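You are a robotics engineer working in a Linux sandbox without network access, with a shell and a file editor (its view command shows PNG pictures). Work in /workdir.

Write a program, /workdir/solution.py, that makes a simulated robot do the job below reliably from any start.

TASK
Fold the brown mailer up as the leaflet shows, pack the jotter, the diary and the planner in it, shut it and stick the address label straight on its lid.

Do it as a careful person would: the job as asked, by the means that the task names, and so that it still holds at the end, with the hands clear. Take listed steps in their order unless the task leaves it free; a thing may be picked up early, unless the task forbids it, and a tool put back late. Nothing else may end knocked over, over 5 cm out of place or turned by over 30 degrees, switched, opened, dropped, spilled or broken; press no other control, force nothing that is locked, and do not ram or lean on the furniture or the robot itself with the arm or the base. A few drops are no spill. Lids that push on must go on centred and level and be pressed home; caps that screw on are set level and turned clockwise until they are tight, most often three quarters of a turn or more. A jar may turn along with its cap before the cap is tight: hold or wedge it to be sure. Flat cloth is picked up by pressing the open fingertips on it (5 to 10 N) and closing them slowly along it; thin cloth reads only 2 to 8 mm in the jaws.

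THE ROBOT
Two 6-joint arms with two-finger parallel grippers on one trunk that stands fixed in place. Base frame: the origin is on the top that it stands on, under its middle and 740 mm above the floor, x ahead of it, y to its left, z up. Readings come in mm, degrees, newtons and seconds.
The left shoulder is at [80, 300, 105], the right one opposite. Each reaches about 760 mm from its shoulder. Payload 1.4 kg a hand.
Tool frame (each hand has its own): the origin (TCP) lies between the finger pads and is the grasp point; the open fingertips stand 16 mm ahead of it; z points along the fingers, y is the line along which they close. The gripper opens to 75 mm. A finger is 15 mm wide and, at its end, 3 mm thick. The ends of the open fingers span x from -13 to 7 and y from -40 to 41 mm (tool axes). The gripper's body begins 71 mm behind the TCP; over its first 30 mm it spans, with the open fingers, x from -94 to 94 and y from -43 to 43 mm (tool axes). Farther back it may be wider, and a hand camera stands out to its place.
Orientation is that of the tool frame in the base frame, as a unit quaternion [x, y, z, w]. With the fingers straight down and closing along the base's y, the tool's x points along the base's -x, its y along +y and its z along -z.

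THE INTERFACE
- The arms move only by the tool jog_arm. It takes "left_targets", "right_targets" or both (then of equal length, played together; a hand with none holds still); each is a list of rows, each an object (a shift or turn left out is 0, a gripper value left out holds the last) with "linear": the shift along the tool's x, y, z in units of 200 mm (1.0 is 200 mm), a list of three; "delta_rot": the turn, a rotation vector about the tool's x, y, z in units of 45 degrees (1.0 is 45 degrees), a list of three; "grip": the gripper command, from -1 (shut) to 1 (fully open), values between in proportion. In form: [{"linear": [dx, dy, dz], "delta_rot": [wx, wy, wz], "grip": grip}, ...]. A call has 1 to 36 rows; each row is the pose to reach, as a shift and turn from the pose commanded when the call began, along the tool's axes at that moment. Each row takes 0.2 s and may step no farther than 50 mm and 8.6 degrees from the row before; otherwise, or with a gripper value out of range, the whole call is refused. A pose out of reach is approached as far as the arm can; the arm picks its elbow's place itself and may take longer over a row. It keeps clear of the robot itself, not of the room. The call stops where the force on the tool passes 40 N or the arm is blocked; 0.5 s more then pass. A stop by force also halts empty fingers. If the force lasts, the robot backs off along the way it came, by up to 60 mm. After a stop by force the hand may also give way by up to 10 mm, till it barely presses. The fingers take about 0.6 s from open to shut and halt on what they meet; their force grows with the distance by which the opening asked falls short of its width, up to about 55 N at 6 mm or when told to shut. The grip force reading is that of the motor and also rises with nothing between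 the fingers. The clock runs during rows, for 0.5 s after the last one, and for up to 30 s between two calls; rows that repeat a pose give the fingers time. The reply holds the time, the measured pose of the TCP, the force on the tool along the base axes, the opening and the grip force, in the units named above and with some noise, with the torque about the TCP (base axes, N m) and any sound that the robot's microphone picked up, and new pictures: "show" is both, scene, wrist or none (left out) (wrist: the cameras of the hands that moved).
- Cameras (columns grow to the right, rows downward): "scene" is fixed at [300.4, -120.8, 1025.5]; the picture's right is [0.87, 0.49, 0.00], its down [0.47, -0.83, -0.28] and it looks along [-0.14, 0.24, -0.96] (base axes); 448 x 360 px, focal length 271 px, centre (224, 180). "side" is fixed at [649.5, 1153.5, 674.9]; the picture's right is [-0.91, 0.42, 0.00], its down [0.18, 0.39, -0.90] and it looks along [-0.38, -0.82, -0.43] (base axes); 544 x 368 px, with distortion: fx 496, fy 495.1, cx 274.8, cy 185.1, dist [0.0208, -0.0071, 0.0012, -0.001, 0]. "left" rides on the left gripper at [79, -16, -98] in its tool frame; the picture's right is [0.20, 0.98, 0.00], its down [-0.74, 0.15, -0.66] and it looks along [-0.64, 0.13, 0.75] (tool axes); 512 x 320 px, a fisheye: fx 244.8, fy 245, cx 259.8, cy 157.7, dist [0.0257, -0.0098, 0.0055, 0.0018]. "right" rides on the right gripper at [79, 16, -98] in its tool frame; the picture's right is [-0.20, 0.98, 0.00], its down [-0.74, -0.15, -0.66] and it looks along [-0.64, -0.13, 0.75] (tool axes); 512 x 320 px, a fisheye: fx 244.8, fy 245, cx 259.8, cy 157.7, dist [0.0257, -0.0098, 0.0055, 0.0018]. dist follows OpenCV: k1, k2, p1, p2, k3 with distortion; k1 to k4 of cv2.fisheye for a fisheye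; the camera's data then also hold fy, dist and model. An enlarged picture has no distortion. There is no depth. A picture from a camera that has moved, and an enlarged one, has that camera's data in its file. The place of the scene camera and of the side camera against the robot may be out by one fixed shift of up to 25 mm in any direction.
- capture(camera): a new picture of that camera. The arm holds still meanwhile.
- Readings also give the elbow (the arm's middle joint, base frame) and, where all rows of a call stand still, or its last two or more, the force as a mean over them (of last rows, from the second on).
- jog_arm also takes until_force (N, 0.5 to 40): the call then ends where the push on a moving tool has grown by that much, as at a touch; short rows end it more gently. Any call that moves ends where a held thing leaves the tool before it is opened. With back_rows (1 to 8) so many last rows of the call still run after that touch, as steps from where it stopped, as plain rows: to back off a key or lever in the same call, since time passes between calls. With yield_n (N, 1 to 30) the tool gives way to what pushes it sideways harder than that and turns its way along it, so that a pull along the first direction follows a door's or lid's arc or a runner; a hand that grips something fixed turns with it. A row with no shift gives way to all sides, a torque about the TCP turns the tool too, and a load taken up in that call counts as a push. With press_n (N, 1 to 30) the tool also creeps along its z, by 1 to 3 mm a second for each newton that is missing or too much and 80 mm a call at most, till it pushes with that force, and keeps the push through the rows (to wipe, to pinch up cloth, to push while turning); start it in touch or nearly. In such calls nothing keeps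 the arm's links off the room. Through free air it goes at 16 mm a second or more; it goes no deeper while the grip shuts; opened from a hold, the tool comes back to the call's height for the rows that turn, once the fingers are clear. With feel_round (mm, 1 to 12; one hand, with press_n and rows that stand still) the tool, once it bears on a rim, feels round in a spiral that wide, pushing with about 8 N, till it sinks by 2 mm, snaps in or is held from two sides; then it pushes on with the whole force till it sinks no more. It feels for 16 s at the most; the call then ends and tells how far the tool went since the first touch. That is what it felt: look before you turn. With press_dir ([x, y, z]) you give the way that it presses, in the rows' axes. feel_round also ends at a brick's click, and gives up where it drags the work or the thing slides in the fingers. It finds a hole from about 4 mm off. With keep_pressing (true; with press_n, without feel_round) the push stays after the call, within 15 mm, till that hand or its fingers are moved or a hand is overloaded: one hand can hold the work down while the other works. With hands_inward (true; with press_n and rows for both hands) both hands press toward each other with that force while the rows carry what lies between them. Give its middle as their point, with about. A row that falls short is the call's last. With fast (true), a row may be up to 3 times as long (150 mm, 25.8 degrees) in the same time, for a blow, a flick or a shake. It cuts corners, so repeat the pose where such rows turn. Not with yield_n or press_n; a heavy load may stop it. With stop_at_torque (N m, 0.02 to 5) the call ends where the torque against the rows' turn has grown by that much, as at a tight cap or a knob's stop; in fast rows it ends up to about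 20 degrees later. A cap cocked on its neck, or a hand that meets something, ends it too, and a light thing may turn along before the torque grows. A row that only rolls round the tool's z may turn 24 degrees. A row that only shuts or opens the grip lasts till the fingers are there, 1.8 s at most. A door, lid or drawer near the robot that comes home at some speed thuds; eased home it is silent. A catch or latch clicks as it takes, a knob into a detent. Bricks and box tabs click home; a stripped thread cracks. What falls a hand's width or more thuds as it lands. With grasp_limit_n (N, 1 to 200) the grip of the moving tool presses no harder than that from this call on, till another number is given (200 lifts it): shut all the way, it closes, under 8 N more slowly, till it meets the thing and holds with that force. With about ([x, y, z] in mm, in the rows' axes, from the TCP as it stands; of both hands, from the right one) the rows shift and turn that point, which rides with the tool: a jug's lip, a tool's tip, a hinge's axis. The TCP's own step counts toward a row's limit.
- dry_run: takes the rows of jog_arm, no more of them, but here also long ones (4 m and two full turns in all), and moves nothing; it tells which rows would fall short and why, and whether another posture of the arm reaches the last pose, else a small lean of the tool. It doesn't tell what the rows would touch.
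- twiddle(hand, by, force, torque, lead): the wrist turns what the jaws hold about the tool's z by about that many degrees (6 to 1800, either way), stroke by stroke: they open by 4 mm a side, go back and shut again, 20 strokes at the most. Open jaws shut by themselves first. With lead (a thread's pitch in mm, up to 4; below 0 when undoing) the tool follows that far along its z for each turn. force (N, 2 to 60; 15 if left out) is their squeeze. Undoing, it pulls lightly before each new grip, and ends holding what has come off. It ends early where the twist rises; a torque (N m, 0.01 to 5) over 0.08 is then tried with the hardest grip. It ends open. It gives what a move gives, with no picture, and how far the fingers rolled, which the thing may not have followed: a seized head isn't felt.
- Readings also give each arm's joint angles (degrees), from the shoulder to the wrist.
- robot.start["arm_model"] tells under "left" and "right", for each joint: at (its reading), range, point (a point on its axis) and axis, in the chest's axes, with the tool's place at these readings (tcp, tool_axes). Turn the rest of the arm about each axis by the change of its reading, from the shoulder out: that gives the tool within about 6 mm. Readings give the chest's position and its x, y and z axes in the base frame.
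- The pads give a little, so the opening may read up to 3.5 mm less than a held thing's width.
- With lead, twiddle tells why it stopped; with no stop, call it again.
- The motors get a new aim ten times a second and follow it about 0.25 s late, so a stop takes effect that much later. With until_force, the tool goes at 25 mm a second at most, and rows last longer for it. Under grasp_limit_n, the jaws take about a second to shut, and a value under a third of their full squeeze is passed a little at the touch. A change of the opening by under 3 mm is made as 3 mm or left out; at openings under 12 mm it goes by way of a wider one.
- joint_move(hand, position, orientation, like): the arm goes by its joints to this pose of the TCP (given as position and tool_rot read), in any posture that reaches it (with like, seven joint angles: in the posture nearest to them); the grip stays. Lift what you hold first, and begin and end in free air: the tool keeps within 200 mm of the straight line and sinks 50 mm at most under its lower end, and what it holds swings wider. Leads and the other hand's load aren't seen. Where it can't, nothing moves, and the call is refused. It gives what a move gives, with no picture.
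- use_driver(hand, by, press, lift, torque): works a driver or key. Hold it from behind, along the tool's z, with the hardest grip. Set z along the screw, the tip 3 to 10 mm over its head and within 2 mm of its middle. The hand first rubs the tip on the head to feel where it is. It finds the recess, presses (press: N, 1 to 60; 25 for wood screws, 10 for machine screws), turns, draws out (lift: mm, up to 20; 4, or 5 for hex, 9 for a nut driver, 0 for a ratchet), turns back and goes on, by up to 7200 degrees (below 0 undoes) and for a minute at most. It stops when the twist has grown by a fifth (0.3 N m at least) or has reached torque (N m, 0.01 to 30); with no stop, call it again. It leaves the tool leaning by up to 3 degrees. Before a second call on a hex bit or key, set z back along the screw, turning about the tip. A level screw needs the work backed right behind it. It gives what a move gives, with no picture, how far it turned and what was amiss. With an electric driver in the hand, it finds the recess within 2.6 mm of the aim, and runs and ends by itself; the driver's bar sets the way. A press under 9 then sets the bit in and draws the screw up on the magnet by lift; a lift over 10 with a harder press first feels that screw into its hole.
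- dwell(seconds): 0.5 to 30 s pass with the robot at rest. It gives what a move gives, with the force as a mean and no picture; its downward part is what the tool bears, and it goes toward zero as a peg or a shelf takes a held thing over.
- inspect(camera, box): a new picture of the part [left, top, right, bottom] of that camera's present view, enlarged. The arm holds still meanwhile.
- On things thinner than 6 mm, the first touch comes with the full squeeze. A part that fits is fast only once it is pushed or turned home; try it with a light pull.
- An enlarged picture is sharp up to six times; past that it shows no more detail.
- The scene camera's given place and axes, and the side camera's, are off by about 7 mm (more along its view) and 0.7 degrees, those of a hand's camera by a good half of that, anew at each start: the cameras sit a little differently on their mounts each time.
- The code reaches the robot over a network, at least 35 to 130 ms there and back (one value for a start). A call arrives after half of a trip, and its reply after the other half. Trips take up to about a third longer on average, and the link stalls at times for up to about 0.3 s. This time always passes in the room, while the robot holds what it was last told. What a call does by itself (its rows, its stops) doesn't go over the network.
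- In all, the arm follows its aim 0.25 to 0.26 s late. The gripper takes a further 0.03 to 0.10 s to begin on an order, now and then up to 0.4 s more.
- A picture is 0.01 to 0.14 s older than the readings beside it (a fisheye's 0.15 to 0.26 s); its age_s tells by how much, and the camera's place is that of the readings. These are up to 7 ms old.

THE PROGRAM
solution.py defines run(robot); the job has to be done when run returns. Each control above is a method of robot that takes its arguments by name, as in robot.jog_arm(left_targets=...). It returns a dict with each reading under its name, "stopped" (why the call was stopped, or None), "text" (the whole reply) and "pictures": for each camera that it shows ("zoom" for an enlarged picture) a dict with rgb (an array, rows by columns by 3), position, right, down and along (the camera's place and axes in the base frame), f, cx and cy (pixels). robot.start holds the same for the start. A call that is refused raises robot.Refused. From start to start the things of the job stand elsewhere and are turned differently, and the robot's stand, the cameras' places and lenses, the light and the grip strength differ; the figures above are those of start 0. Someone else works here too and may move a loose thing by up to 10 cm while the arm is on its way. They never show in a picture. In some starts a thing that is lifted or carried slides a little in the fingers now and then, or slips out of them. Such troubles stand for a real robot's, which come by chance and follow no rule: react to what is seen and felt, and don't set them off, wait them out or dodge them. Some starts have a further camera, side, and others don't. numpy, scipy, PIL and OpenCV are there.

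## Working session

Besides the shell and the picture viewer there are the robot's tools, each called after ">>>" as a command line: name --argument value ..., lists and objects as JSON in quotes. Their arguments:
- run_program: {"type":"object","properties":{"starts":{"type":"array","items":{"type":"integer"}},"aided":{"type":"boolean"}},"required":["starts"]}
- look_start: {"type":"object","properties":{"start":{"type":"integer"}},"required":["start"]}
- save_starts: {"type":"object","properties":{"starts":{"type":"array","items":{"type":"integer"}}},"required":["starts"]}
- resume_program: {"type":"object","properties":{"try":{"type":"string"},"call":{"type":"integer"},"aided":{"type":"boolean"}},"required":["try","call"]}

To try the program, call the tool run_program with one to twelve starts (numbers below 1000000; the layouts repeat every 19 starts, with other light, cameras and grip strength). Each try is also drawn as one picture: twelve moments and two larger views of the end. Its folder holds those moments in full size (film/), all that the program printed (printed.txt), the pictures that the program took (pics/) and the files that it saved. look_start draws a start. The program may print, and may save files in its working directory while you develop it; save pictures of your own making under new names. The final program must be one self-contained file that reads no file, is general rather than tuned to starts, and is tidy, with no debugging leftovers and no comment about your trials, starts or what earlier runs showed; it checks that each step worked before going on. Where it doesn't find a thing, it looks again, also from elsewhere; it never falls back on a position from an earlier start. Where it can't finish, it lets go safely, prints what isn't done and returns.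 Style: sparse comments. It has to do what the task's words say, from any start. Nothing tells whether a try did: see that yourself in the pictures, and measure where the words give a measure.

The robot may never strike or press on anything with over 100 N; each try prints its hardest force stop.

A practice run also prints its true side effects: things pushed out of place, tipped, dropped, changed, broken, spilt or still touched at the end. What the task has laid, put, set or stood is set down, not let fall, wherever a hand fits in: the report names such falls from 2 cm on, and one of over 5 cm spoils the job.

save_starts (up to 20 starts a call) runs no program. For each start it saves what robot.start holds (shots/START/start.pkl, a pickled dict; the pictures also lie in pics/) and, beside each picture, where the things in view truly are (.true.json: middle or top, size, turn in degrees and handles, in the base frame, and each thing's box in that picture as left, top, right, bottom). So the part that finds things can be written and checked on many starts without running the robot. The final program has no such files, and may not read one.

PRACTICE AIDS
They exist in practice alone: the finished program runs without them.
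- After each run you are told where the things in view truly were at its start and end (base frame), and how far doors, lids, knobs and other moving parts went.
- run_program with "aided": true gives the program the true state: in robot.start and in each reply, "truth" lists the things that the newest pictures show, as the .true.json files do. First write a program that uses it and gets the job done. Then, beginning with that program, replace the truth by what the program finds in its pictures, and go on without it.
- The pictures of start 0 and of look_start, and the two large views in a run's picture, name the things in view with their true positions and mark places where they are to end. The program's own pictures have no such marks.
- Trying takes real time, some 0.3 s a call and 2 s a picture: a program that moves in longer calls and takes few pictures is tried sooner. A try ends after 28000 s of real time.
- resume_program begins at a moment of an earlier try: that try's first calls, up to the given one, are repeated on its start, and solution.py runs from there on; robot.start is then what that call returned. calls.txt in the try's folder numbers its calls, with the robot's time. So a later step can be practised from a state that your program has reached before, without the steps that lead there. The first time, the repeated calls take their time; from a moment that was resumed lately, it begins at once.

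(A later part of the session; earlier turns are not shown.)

```bash
cd /workdir; ls; wc -l src/*.py exp/*.py *.py
```

```text
__pycache__
design.py
devlib.py
exp
last.sh
mk0.sh
mont.py
pics
runs
shots
solution.py
src
srch.py
start0
t_grip.py
t_ik.py
t_kin.py
t_rect.py
v
  224 src/arm0.py
   79 src/base.py
   36 src/camera.py
   73 src/clear.py
   46 src/dev.py
   51 src/kin.py
   75 src/mailer.py
    1 src/model.py
   43 src/oldkin.py
   25 exp/e1.py
   84 exp/e10.py
   12 exp/e2.py
   22 exp/e3.py
   31 exp/e4.py
   25 exp/e5.py
   25 exp/e6.py
   63 exp/e7.py
   61 exp/e8.py
   45 exp/e9.py
   26 exp/roll_lib.py
   45 design.py
   19 devlib.py
   15 mont.py
  596 solution.py
   21 srch.py
   21 t_grip.py
   11 t_ik.py
   19 t_kin.py
   12 t_rect.py
 1806 total
```

```bash
cd /workdir; cat src/base.py src/kin.py src/mailer.py src/camera.py
```

```text
import math
import numpy as np
import cv2
from scipy.spatial.transform import Rotation as Rot
from scipy.optimize import least_squares

EX, EY, EZ = np.eye(3)
DOWN = np.diag([-1.0, 1.0, -1.0])
JOINTS = [0, 1, 3, 4, 5, 6]


def vec(*a):
    return np.array(a, float)


def unit(v):
    v = np.asarray(v, float)
    return v / np.linalg.norm(v)


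def rot(axis, deg):
    x, y, z = axis
    c, s = math.cos(math.radians(deg)), math.sin(math.radians(deg))
    k = 1 - c
    return np.array([[c + x * x * k, x * y * k - z * s, x * z * k + y * s],
                     [x * y * k + z * s, c + y * y * k, y * z * k - x * s],
                     [x * z * k - y * s, y * z * k + x * s, c + z * z * k]])


def rotvec(R):
    return np.degrees(Rot.from_matrix(R).as_rotvec())


def from_rotvec(w):
    a = float(np.linalg.norm(w))
    return rot(np.asarray(w) / a, a) if a > 1e-9 else np.eye(3)


def pose(p=(0, 0, 0), R=None):
    T = np.eye(4)
    T[:3, 3] = p
    if R is not None:
        T[:3, :3] = R
    return T


def inv(T):
    return pose(-T[:3, :3].T @ T[:3, 3], T[:3, :3].T)


def apply(T, P):
    return np.asarray(P, float) @ T[:3, :3].T + T[:3, 3]


def hinge(point, axis, deg):
    R = rot(axis, deg)
    return pose(point - R @ point, R)


def blend(A, B, t):
    w = rotvec(A[:3, :3].T @ B[:3, :3])
    return pose(A[:3, 3] + t * (B[:3, 3] - A[:3, 3]), A[:3, :3] @ from_rotvec(t * w))


def gap(A, B):
    return np.linalg.norm(A[:3, 3] - B[:3, 3]), np.linalg.norm(rotvec(A[:3, :3].T @ B[:3, :3]))


def wrap(a, period=360.0):
    return (a + period / 2) % period - period / 2


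def aim(z, x=None, y=None):
    """Tool axes with the fingers along z, and x or y as near as may be to the one given."""
    z = unit(z)
    if x is not None:
        y = unit(np.cross(z, x))
    x = unit(np.cross(y, z))
    return np.column_stack([x, np.cross(z, x), z])
class Kinematics:
    """One arm: a turn, three pitch joints, a side swing and a roll. Poses and angles may be stacked."""

    def __init__(self, model, chest):
        at = np.array(model['at'])[JOINTS]
        self.lo, self.hi = np.array(model['range'])[JOINTS].T
        self.square = vec(0, 0, 90, 90, 90, 0)
        T, points, axes = np.eye(4), [], []
        for j, change in zip(JOINTS, self.square - at):
            point, axis = model['point'][j] + chest, unit(model['axis'][j])
            points.append(apply(T, point))
            axes.append(T[:3, :3] @ axis)
            T = T @ hinge(point, axis, change)
        tcp = apply(T, model['tcp'] + chest)
        self.foot = vec(*points[0][:2], 0)
        self.sign = np.sign([axes[0][2], axes[4][0], axes[5][2]])
        wrist = vec(points[5][0], points[5][1], points[4][2])
        corners = [complex(p[0] - self.foot[0], p[2]) for p in (*points[1:4], wrist)]
        self.shoulder, self.links = corners[0], np.diff(corners)
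        self.wrist = DOWN @ (wrist - tcp)

    def skeleton(self, q):
        """Shoulder, elbow, pitch joint and wrist."""
        d = np.radians(np.asarray(q, float) - self.square)
        steps = self.links * np.exp(-1j * np.cumsum(d[..., 1:4], -1))
        c = self.shoulder + np.cumsum(np.concatenate([0 * steps[..., :1], steps], -1), -1)
        az = self.sign[0] * d[..., :1]
        return self.foot + np.stack([c.real * np.cos(az), c.real * np.sin(az), c.imag], -1)

    def forward(self, q):
        d = np.asarray(q, float) - self.square
        R = rot(EZ, self.sign[0] * d[0]) @ rot(EY, d[1:4].sum()) @ rot(EX, self.sign[1] * d[4]) @ rot(EZ, self.sign[2] * d[5]) @ DOWN
        return pose(self.skeleton(q)[3] - R @ self.wrist, R)

    def inverse(self, T):
        """Joint angles, and how many degrees they are from the nearest limit (below 0: out of reach)."""
        T = np.asarray(T)
        w = T[..., :3, 3] + T[..., :3, :3] @ self.wrist - self.foot
        az = np.arctan2(w[..., 1], w[..., 0])
        R = T[..., :3, :3] @ DOWN
        c, s = np.cos(az)[..., None], np.sin(az)[..., None]
        x, y, z = c * R[..., 0, :] + s * R[..., 1, :], c * R[..., 1, :] - s * R[..., 0, :], R[..., 2, :]
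        pitch, swing, roll = np.arctan2(x[..., 2], z[..., 2]), -np.arcsin(np.clip(y[..., 2], -1, 1)), np.arctan2(y[..., 0], y[..., 1])
        span = np.hypot(w[..., 0], w[..., 1]) + 1j * w[..., 2] - self.links[2] * np.exp(-1j * pitch) - self.shoulder
        a, b, reach = *np.abs(self.links[:2]), np.abs(span)
        upper = np.angle(span) + np.arccos(np.clip((a * a + reach ** 2 - b * b) / (2 * a * reach), -1, 1))
        fore = np.angle(span - a * np.exp(1j * upper))
        first, second = np.angle(self.links[0]) - upper, np.angle(self.links[1]) - fore
        d = np.stack([self.sign[0] * az, first, second - first, pitch - second, self.sign[1] * swing, self.sign[2] * roll], -1)
        q = self.square + np.degrees(d)
        return q, np.minimum(np.minimum(q - self.lo, self.hi - q).min(-1), (a + b - 6 - reach) / 2)
CARD = 3.0


def mirrored(half):
    return half + [(x, -y) for x, y in half[::-1]]


def mailer_panels():
    """Each panel: its parent, its crease (a point, and the axis that folds it in) and its outline on the flat blank."""
    notch = [(124 - 11 * math.cos(a), 11 * math.sin(a)) for a in np.radians([15, 45, 70, 90])]
    round_end = [(-277 - 20 * math.sin(a), 62.5 + 20 * math.cos(a)) for a in np.radians([90, 68, 45, 22, 0])]
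    wing = [(-126.5, 87.5), (-128, 96), (-132, 105), (-139, 114.5), (-149, 124), (-162, 133.5), (-180, 143.5),
            (-212, 143.5), (-232, 87.5)]
    ear = [(62, 95), (122, 95), (119.5, 125), (105.5, 149.5), (65.5, 149.5), (62, 146)]
    panels = {
        'base': (None, None, None, mirrored([(-59, 98), (59, 98)])),
        'front': ('base', (59, 0), -EY, mirrored(notch + [(124, 95), (59, 95)])),
        'back': ('base', (-59, 0), EY, mirrored([(-124, 95), (-59, 95)])),
        'lid': ('back', (-124, 0), EY, mirrored([(-239, 87.5), (-124, 87.5)])),
        'tuck': ('lid', (-239, 0), EY, mirrored(round_end + [(-239, 82.5)])),
    }
    for s, tag in ((1, '+'), (-1, '-')):
        for name, parent, y, outline in (
                ('front ear', 'front', 95, ear),
                ('back ear', 'back', 95, [(-x, y) for x, y in ear]),
                ('wing', 'lid', 87.5, wing),
                ('outer', 'base', 98, [(-60.5, 98), (60.5, 98), (60.5, 163.3), (-60.5, 163.3)]),
                ('top', 'outer' + tag, 163.3, [(-56.5, 163.3), (56.5, 163.3), (56.5, 169.8), (-56.5, 169.8)]),
                ('inner', 'top' + tag, 169.8, [(-56.5, 169.8), (56.5, 169.8), (53.5, 233), (-53.5, 233)])):
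            panels[name + tag] = (parent, (0, s * y), s * EX, [(u, s * v) for u, v in outline])
    return panels


PANELS = mailer_panels()


def panel_poses(M, folds):
    """Where each panel's flat coordinates lie, for the mailer's pose M and the creases' angles."""
    out = {}
    for name, (parent, point, axis, _) in PANELS.items():
        out[name] = M if parent is None else out[parent] @ hinge(vec(*point, CARD / 2), axis, folds.get(name, 0.0))
    return out


def inside(outline, P):
    """Which of the points lie within the outline."""
    hit = np.zeros(P.shape[:-1], bool)
    for (x0, y0), (x1, y1) in zip(outline, outline[1:] + outline[:1]):
        if y0 != y1:
            hit ^= ((y0 > P[..., 1]) != (y1 > P[..., 1])) & (P[..., 0] < x0 + (P[..., 1] - y0) * (x1 - x0) / (y1 - y0))
    return hit


def rim(name, spacing):
    """Points along a panel's outline, with outward normals."""
    outline = np.array(PANELS[name][3], float)
    after = np.roll(outline, -1, 0)
    turn = np.sign(np.sum(outline[:, 0] * after[:, 1] - outline[:, 1] * after[:, 0]))
    points, normals = [], []
    for a, b in zip(outline, after):
        length = np.linalg.norm(b - a)
        n = max(1, round(length / spacing))
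        for t in (np.arange(n) + 0.5) / n:
            points.append([*(a + t * (b - a)), 0])
            normals.append(turn * vec(b[1] - a[1], a[0] - b[0], 0) / length)
    return np.array(points), np.array(normals)


def blank_edges(spacing=6):
    points, normals = map(np.vstack, zip(*(rim(name, spacing) for name in PANELS)))
    free = np.ones(len(points), bool)
    for _, _, _, outline in PANELS.values():
        for reach in (1, 5):
            free &= ~inside(outline, points + reach * normals)
    return points[free] + CARD * EZ, normals[free]
class View:
    """A picture with its camera. T takes camera axes (right, down, along) to the base frame."""

    def __init__(self, pic):
        self.rgb = np.asarray(pic['rgb'])
        axes = np.column_stack([pic['right'], pic['down'], pic['along']])
        self.T = pose(pic['position'], Rot.from_matrix(axes).as_matrix())
        self.f = vec(pic['f'], pic.get('fy', pic['f']))
        self.c = vec(pic['cx'], pic['cy']) - 0.5
        self.model, self.dist = pic.get('model'), pic.get('dist')

    def project(self, P, T=None):
        p = apply(inv(self.T if T is None else T), P)
        x, y, z = p[..., 0], p[..., 1], p[..., 2]
        if self.model == 'fisheye':
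            r = np.hypot(x, y) + 1e-9
            a = np.minimum(np.arctan2(r, z), 1.6)
            k = a * (1 + sum(d * a ** (2 * i + 2) for i, d in enumerate(self.dist))) / r
            u, v = k * x, k * y
        else:
            z = np.maximum(z, 1e-3)
            u, v = x / z, y / z
            if self.model:
                k1, k2, p1, p2, k3 = self.dist
                r2 = np.minimum(u * u + v * v, 1.5)
                k = 1 + r2 * (k1 + r2 * (k2 + r2 * k3))
                u, v = (u * k + 2 * p1 * u * v + p2 * (r2 + 2 * u * u), v * k + p1 * (r2 + 2 * v * v) + 2 * p2 * u * v)
        return np.stack([u, v], -1) * self.f + self.c

    def shows(self, uv, border=2):
        h, w = self.rgb.shape[:2]
        return (uv[..., 0] > border) & (uv[..., 0] < w - 1 - border) & (uv[..., 1] > border) & (uv[..., 1] < h - 1 - border)

    def sample(self, image, uv):
        uv = np.clip(uv, -1e4, 1e4).astype(np.float32)
        return cv2.remap(image, uv[..., 0], uv[..., 1], cv2.INTER_LINEAR)
```

```bash
cd /workdir; cat src/clear.py src/arm0.py src/dev.py src/model.py; cat mk0.sh last.sh
```

```text
def line(a, b, n):
    return np.linspace(np.array(a, float), np.array(b, float), n)


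def finger_balls():
    """One finger as balls (x, y from its inner face, z, radius), in tool axes."""
    rows = []
    for z, back, thick in ((14, -8, 3), (7, -12, 4), (0, -17, 5), (-9, -25, 7), (-19, -35, 10), (-29, -47, 13),
                           (-40, -66, 18), (-51, -92, 25)):
        r = min(thick / 2, 5)
        for y in {r, thick - r}:
            rows.append(line((5 - r, y, z, r), (back + r, y, z, r), 2 + int(-back / 10)))
    return np.vstack(rows)


FINGER = finger_balls()


def hand_balls(side, opening):
    """The fingers first, then the body, the motor and the camera."""
    s = -1 if side == 'left' else 1
    half = max(46, opening / 2 + 32) - 13
    parts = [FINGER * (1, k, 1, 1) + (0, k * opening / 2, 0, 0) for k in (1, -1)]
    parts += [line((x, -half, -71, 13), (x, half, -71, 13), 8) for x in np.linspace(-81, -5, 7)]
    parts += [line((-44, 0, -100, 31), (-44, 0, -166, 33), 4), line((-14, 0, -120, 6), (78, 16 * s, -108, 6), 9),
              [(86, 17 * s, -105, 16)]]
    return np.vstack(parts)


def moved(T, balls):
    return np.concatenate([balls[:, :3] @ np.swapaxes(T[..., :3, :3], -1, -2) + T[..., None, :3, 3],
                           np.broadcast_to(balls[:, 3:], T.shape[:-2] + balls[:, 3:].shape)], -1)


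def arm_balls(kin, q):
    p = kin.skeleton(q)
    t = np.linspace(0, 1, 8)[:, None]
    parts = [p[..., i, None, :] + u * (p[..., i + 1, None, :] - p[..., i, None, :]) for i, u in ((0, t), (1, t), (2, t[3::4]))]
    points = np.concatenate(parts, -2)
    return np.concatenate([points, np.full(points.shape[:-1] + (1,), 40.0)], -1)


class Prism:
    """A convex outline, raised from low to high in the frame T."""

    def __init__(self, T, outline, low, high):
        hull = cv2.convexHull(np.array(outline, np.float32))[:, 0].astype(float)
        sides = np.roll(hull, -1, 0) - hull
        normals = sides[:, ::-1] * (1, -1) / np.linalg.norm(sides, axis=1)[:, None]
        self.normals = np.vstack([np.c_[normals, np.zeros(len(hull))], EZ, -EZ]) @ T[:3, :3].T
        self.offsets = np.r_[(normals * hull).sum(1), high, -low] + self.normals @ T[:3, 3]

    def distance(self, balls):
        d = balls[..., :3] @ self.normals.T - self.offsets
        side, face = d[..., :-2].max(-1), d[..., -2:].max(-1)
        return np.hypot(np.maximum(side, 0), np.maximum(face, 0)) + np.minimum(np.maximum(side, face), 0) - balls[..., 3]


def box(T, x, y, low, high):
    return Prism(T, [(-x, -y), (x, -y), (x, y), (-x, y)], low, high)


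def post(p, r, high):
    return Prism(pose((*p[:2], 0)), [(r * math.cos(a), r * math.sin(a)) for a in np.arange(8) * math.pi / 4], 0, high)


def mailer_prisms(M, folds):
    return {name: Prism(T, PANELS[name][3], 0, CARD) for name, T in panel_poses(M, folds).items()}


def ball_gap(a, b):
    d = np.linalg.norm(a[..., :, None, :3] - b[..., None, :, :3], axis=-1) - a[..., :, None, 3] - b[..., None, :, 3]
    return d.min((-1, -2))
class Hand:
    def __init__(self, rig, side):
        self.rig, self.side = rig, side
        s = rig.robot.start
        model = s.get('arm_model') or ARM_MODEL
        self.kin = Kinematics(model[side], vec(0, 0, 105))
        self.read(s)
        self.cmd = self.T.copy()

    def read(self, r):
        s = self.side
        if s + '_position' not in r:
            return
        self.q = np.array(r[s + '_joint angles'])[JOINTS]
        self.T = pose(r[s + '_position'], Rot.from_quat(r[s + '_tool_rot']).as_matrix())
        self.force = np.array(r.get(s + '_mean force', r[s + '_contact_force']))
        self.opening = r[s + '_opening']

    def rows(self, path, grip=None):
        out = []
        for T in path:
            D = inv(self.cmd) @ T
            row = {'linear': (D[:3, 3] / 200).tolist(), 'delta_rot': (rotvec(D[:3, :3]) / 45).tolist()}
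            if grip is not None:
                row['grip'] = grip
            out.append(row)
        return out

    def go(self, *goals, step=30, turn=8, grip=None, hold=0, **kw):
        path, at = [], self.cmd
        for G in goals:
            d, a = gap(at, G)
            n = max(1, math.ceil(d / step), math.ceil(a / turn))
            path += [blend(at, G, (i + 1) / n) for i in range(n)]
            at = G
        path += [at] * hold
        for i in range(0, len(path), 36):
            part = path[i:i + 36]
            r = self.rig.call('jog_arm', **{self.side + '_targets': self.rows(part, grip)}, **kw)
            if r['stopped'] or any('out of reach' in k for k in r):
                self.cmd = self.T.copy()
                break
            self.cmd = part[-1]
        return r

    def settle(self, G, times=2):
        for _ in range(times):
            d = G[:3, 3] - self.T[:3, 3]
            if np.linalg.norm(d) > 2.5:
                self.go(shift(self.cmd, d), hold=1)

    def swing(self, G):
        r = self.rig.call('joint_move', hand=self.side, position=G[:3, 3].tolist(), orientation=Rot.from_matrix(G[:3, :3]).as_quat().tolist())
        self.cmd = G.copy()
        return r

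    def solve(self, G):
        q, m = self.kin.inverse(G)
        return round(float(m)), q

    def travel(self, G, **kw):
        s, q1 = self.solve(G)
        q0 = self.kin.inverse(self.cmd)[0]
        n = max(2, math.ceil(np.abs(q1 - q0).max() / 5))
        while True:
            path = [self.kin.forward(q0 + (q1 - q0) * i / n) for i in range(n + 1)]
            if all(gap(a, b)[0] < 40 and gap(a, b)[1] < 8 for a, b in zip(path, path[1:])):
                break
            n += 2
        self.rig.robot.say('travel margin', s, 'minz', min(T[2, 3] for T in path), n)
        return self.go(*path[1:], step=45, turn=8.3, **kw)

    def play(self, path, widths, **kw):
        rows = self.rows(path)
        for row, w in zip(rows, widths):
            row['grip'] = float(np.clip(w / 37.5 - 1, -1, 1))
        r = self.rig.call('jog_arm', **{self.side + '_targets': rows}, **kw)
        self.cmd = self.T.copy() if r['stopped'] else path[-1]
        return r

    def grip(self, mm, **kw):
        return self.go(self.cmd, grip=mm / 37.5 - 1, **kw)


class Rig:
    def __init__(self, robot):
        self.robot = robot
        self.L, self.R = Hand(self, 'left'), Hand(self, 'right')

    def call(self, name, **kw):
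        r = getattr(self.robot, name)(**kw)
        self.L.read(r)
        self.R.read(r)
        if name in ('jog_arm', 'joint_move'):
            extra = {k[:20]: str(v)[:60] for k, v in r.items() if not k.startswith(('left_', 'right_', 'chest', 'text', 'truth', 'pictures', 'clock', 'left joints', 'right joints')) and v}
            for h in (self.L, self.R):
                if h.side + '_targets' in kw or kw.get('hand') == h.side:
                    self.robot.say(name[:5], h.side[0], r['clock'], h.T[:3, 3], 'F', h.force, 'M', np.array(r[h.side + '_torque']) * 100, 'q', np.round(h.q), 'o', h.opening, extra or '')
        return r

    def both(self, GL, GR, step=20, turn=8, hold=0, **kw):
        n = max(1, *[math.ceil(v) for h, G in ((self.L, GL), (self.R, GR)) for v in (gap(h.cmd, G)[0] / step, gap(h.cmd, G)[1] / turn)])
        paths = [[blend(h.cmd, G, (i + 1) / n) for i in range(n)] + [G] * hold for h, G in ((self.L, GL), (self.R, GR))]
        r = self.call('jog_arm', left_targets=self.L.rows(paths[0]), right_targets=self.R.rows(paths[1]), **kw)
        for h, G in ((self.L, GL), (self.R, GR)):
            h.cmd = h.T.copy() if r['stopped'] else G
        return r

    def zoom(self, cam, P, half):
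        c = self.cams[cam]
        p = np.asarray(P) - c['position']
        d = p @ c['along']
        u, v, k = c['cx'] + c['f'] * (p @ c['right']) / d, c['cy'] + c['f'] * (p @ c['down']) / d, c['f'] * half / d
        H, W = c['rgb'].shape[:2]
        box = [max(0, int(u - k)), max(0, int(v - k * H / W)), min(W, int(u + k)), min(H, int(v + k * H / W))]
        r = self.call('inspect', camera=cam, box=box)
        self.robot.say('zoom', cam, short_truth(r))
        return r


def run(robot):
    rec = Recorder(robot)
    try:
        rig = Rig(rec)
        rig.cams = dict(robot.start.get('pictures') or {})
        for c in ('scene', 'side'):
            if c not in rig.cams:
                rig.cams[c] = rec.capture(camera=c)['pictures'][c]
        main(rig, rig.L, rig.R, rec.say)
    except Exception:
        import traceback
        rec.say(traceback.format_exc()[-600:])
        print('EXC')
    finally:
        rec.close()


def down(x, y, z, az=0, lean=0, leanaz=None):
    la = az if leanaz is None else leanaz
    R = rot(rot(EZ, la) @ EY, -lean) @ rot(EZ, az) @ np.diag([-1., 1, -1])
    return pose((x, y, z), R)


def shift(T, d):
    return pose(T[:3, 3] + d, T[:3, :3])


def tip(p, R, at=(-3, 0, 8)):
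    return pose(np.asarray(p) - R @ np.asarray(at, float), R)


def handzoom(rig, H, F, half=40):
    p = np.array(F, float) - (79, -16 if H.side == 'left' else 16, -98)
    s = 1 if H.side == 'left' else -1
    r, d, a = unit((.2 * s, .98, 0)), unit((-.74, .15 * s, -.66)), unit((-.64, .13 * s, .75))
    x, y = p @ r, p @ d
    th = math.atan2(math.hypot(x, y), p @ a)
    k = 245 * th / math.hypot(x, y)
    u, v = 260 + k * x, 158 + k * y
    res = rig.call('inspect', camera=H.side, box=[int(max(0, u - half)), int(max(0, v - half)), int(min(512, u + half)), int(min(320, v + half))])
    rig.robot.say('handzoom', short_truth(res))
    return res


def true_mailer(rig):
    r = rig.zoom('scene', (200, 120, 0), 330)
    t = [t for t in r['truth'] if t['name'] == 'brown mailer'][0]
    return pose((t['centre'][0], t['centre'][1], 0), rot(EZ, t['yaw'] - 90))


def toward(az, lean, roll=0):
    """Fingers leaning `lean` from straight down, pointing to azimuth az; roll 0: camera underneath."""
    return rot(EZ, az) @ rot(EY, -lean) @ np.diag([-1., 1, -1]) @ rot(EZ, roll)


TRUE_NAMES = {'front wall': 'front', 'back wall': 'back', 'lid': 'lid', 'tuck': 'tuck', 'lid tuck': 'tuck', 'tuck flap': 'tuck'}
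for _w, _s in (('right', '+'), ('left', '-')):
    for _a, _b in (('front ear', 'front ear'), ('back ear', 'back ear'), ('outer wall', 'outer'), ('wall top', 'top'), ('inner wall', 'inner'), ('lid wing', 'wing')):
        TRUE_NAMES[f'{_w} {_a}'] = _b + _s


def true_state(truth, M0, folds0):
    folds, lines, centre, yaw = dict(folds0), [], None, None
    for t in truth:
        n = t['name']
        if n == 'brown mailer':
            centre, yaw = np.array(t['centre']), t['yaw'] - 90
        elif n.startswith('brown mailer') and 'now' in t:
            k = TRUE_NAMES.get(n[13:]) or ('tuck' if 'tuck' in n else 'lid')
            folds[k] = t['now']
            lines.append((k, np.array(t['pivot']), np.array(t['axis'])))

    def make(p):
        return pose(p[:3], from_rotvec(p[3:]) @ M0[:3, :3])

    def errors(p):
        M = make(p)
        P = panel_poses(M, folds)
        out = [0.01 * (p[:3] - M0[:3, 3]), 0.01 * p[3:]]
        if centre is not None:
            out.append(apply(M, (0, 0, 1.5)) - centre)
        for k, pivot, axis in lines:
            parent, point, a, _ = PANELS[k]
            a = P[parent][:3, :3] @ a
            out += [np.cross(apply(P[parent], (*point, 1.5)) - pivot, a), 80 * (a - axis)]
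        return np.concatenate(out)
    fit = least_squares(errors, np.r_[M0[:3, 3], 0.01, 0.01, 0.01], loss='soft_l1')
    return make(fit.x), folds


class State:
    def __init__(self, rig, M=None):
        self.rig, self.M, self.folds = rig, pose((240, 150, 0)) if M is None else M, {}

    def sense(self, cam='scene', half=260, at=(-30, 0, 40)):
        r = self.rig.zoom(cam, apply(self.M, at), half)
        self.M, self.folds = true_state(r['truth'], self.M, self.folds)
        return self

    def flat(self):
        return pose((*self.M[:2, 3], 0), rot(EZ, math.degrees(math.atan2(-self.M[0, 1], self.M[1, 1]))))

    def at(self, panel, **change):
        return panel_poses(self.M, {**self.folds, **change})[panel]
import pickle, io, os, time


class Recorder:
    def __init__(self, robot):
        self.r = robot
        self.start = robot.start
        self.Refused = robot.Refused
        self.log = [('start', {}, self.slim(robot.start))]
        self.last = robot.start
        self.n = 0
        self.out = open('log.txt', 'w')

    def slim(self, r):
        r = dict(r)
        if r.get('pictures'):
            r['pictures'] = {c: {k: v for k, v in p.items() if k != 'rgb'} for c, p in r['pictures'].items()}
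        return r

    def __getattr__(self, name):
        def call(**kw):
            self.n += 1
            r = getattr(self.r, name)(**kw)
            self.log.append((name, kw, self.slim(r)))
            self.last = r
            return r
        return call

    def say(self, *a):
        print(f'[{self.n}]', *[np.round(x, 1).tolist() if isinstance(x, np.ndarray) else round(x, 1) if isinstance(x, float) else x for x in a], file=self.out, flush=True)

    def close(self):
        pickle.dump(self.log, open('log.pkl', 'wb'))
        self.out.close()


def short_truth(r):
    out = []
    for t in r.get('truth', []):
        n = t['name']
        if n == 'brown mailer':
            out.insert(0, f"M{[int(v) for v in t['centre']]} yaw{t['yaw']:.0f} tilt{t['tilt']}")
        elif n.startswith('brown mailer') and 'now' in t:
            if abs(t['now']) > 0.6:
                out.append(''.join(w[0] for w in n.split()[2:]).upper() + f"={t['now']:.0f}")
    return ' '.join(out)
ARM_MODEL = {'left': {'at': [0.22, 24.85, 0.0, 72.63, 82.19, 90.16, 0.41], 'range': [[-148.0, 173.0], [-88.0, 118.0], [0.0, 0.0], [2.0, 175.0], [-88.0, 88.0], [2.0, 178.0], [-118.0, 118.0]], 'point': [[60.0, 300.0, -40.9], [80.0, 299.9, 0.0], [80.0, 299.9, 0.0], [191.0, 299.5, 239.6], [441.7, 298.5, 267.1], [481.6, 298.4, 193.4], [442.3, 298.6, 157.9]], 'axis': [[0.0, 0.0, -1.0], [0.0038, 1.0, 0.0], [0.0, 0.0, 0.0], [0.0038, 1.0, 0.0], [0.0038, 1.0, 0.0], [1.0, -0.0038, 0.0056], [-0.0056, -0.0029, 1.0]], 'slides': [False, False, False, False, False, False, False], 'tcp': [399.0, 298.9, 26.6], 'tool_axes': [[-1.0, -0.0033, -0.0056], [-0.0033, 1.0, 0.0028], [0.0056, 0.0029, -1.0]]}, 'right': {'at': [0.2, 24.93, 0.0, 72.7, 82.17, 89.88, 0.6], 'range': [[-148.0, 173.0], [-88.0, 118.0], [0.0, 0.0], [2.0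, 175.0], [-88.0, 88.0], [2.0, 178.0], [-118.0, 118.0]], 'point': [[60.0, -300.0, -40.9], [80.0, -299.9, 0.0], [80.0, -299.9, 0.0], [191.3, -299.5, 239.4], [442.1, -298.7, 266.4], [481.8, -298.5, 192.5], [442.4, -298.6, 157.1]], 'axis': [[0.0, 0.0, 1.0], [-0.0035, 1.0, 0.0], [0.0, 0.0, 0.0], [-0.0035, 1.0, 0.0], [-0.0035, 1.0, 0.0], [-1.0, -0.0035, -0.0034], [0.0034, 0.0022, -1.0]], 'slides': [False, False, False, False, False, False, False], 'tcp': [398.9, -298.0, 25.9], 'tool_axes': [[-1.0, 0.0071, -0.0034], [0.007, 1.0, 0.0022], [0.0034, 0.0022, -1.0]]}}
#!/bin/bash
cd /workdir; cat src/base.py src/kin.py src/model.py src/mailer.py src/camera.py src/dev.py src/arm0.py $1 > solution.py; python3 -m py_compile solution.py
#!/bin/bash
# last.sh [cols] [width] [skip] : log and montage of the newest run
cd /workdir; d=$(ls -d runs/* | sort -V | tail -1); echo $d; cut -c1-260 $d/log.txt | tail -n ${N:-60}
python3 mont.py v/a.png ${1:-4} ${2:-448} $(ls $d/pics/*.png | grep -v '/000_' | tail -n ${3:-12})
```

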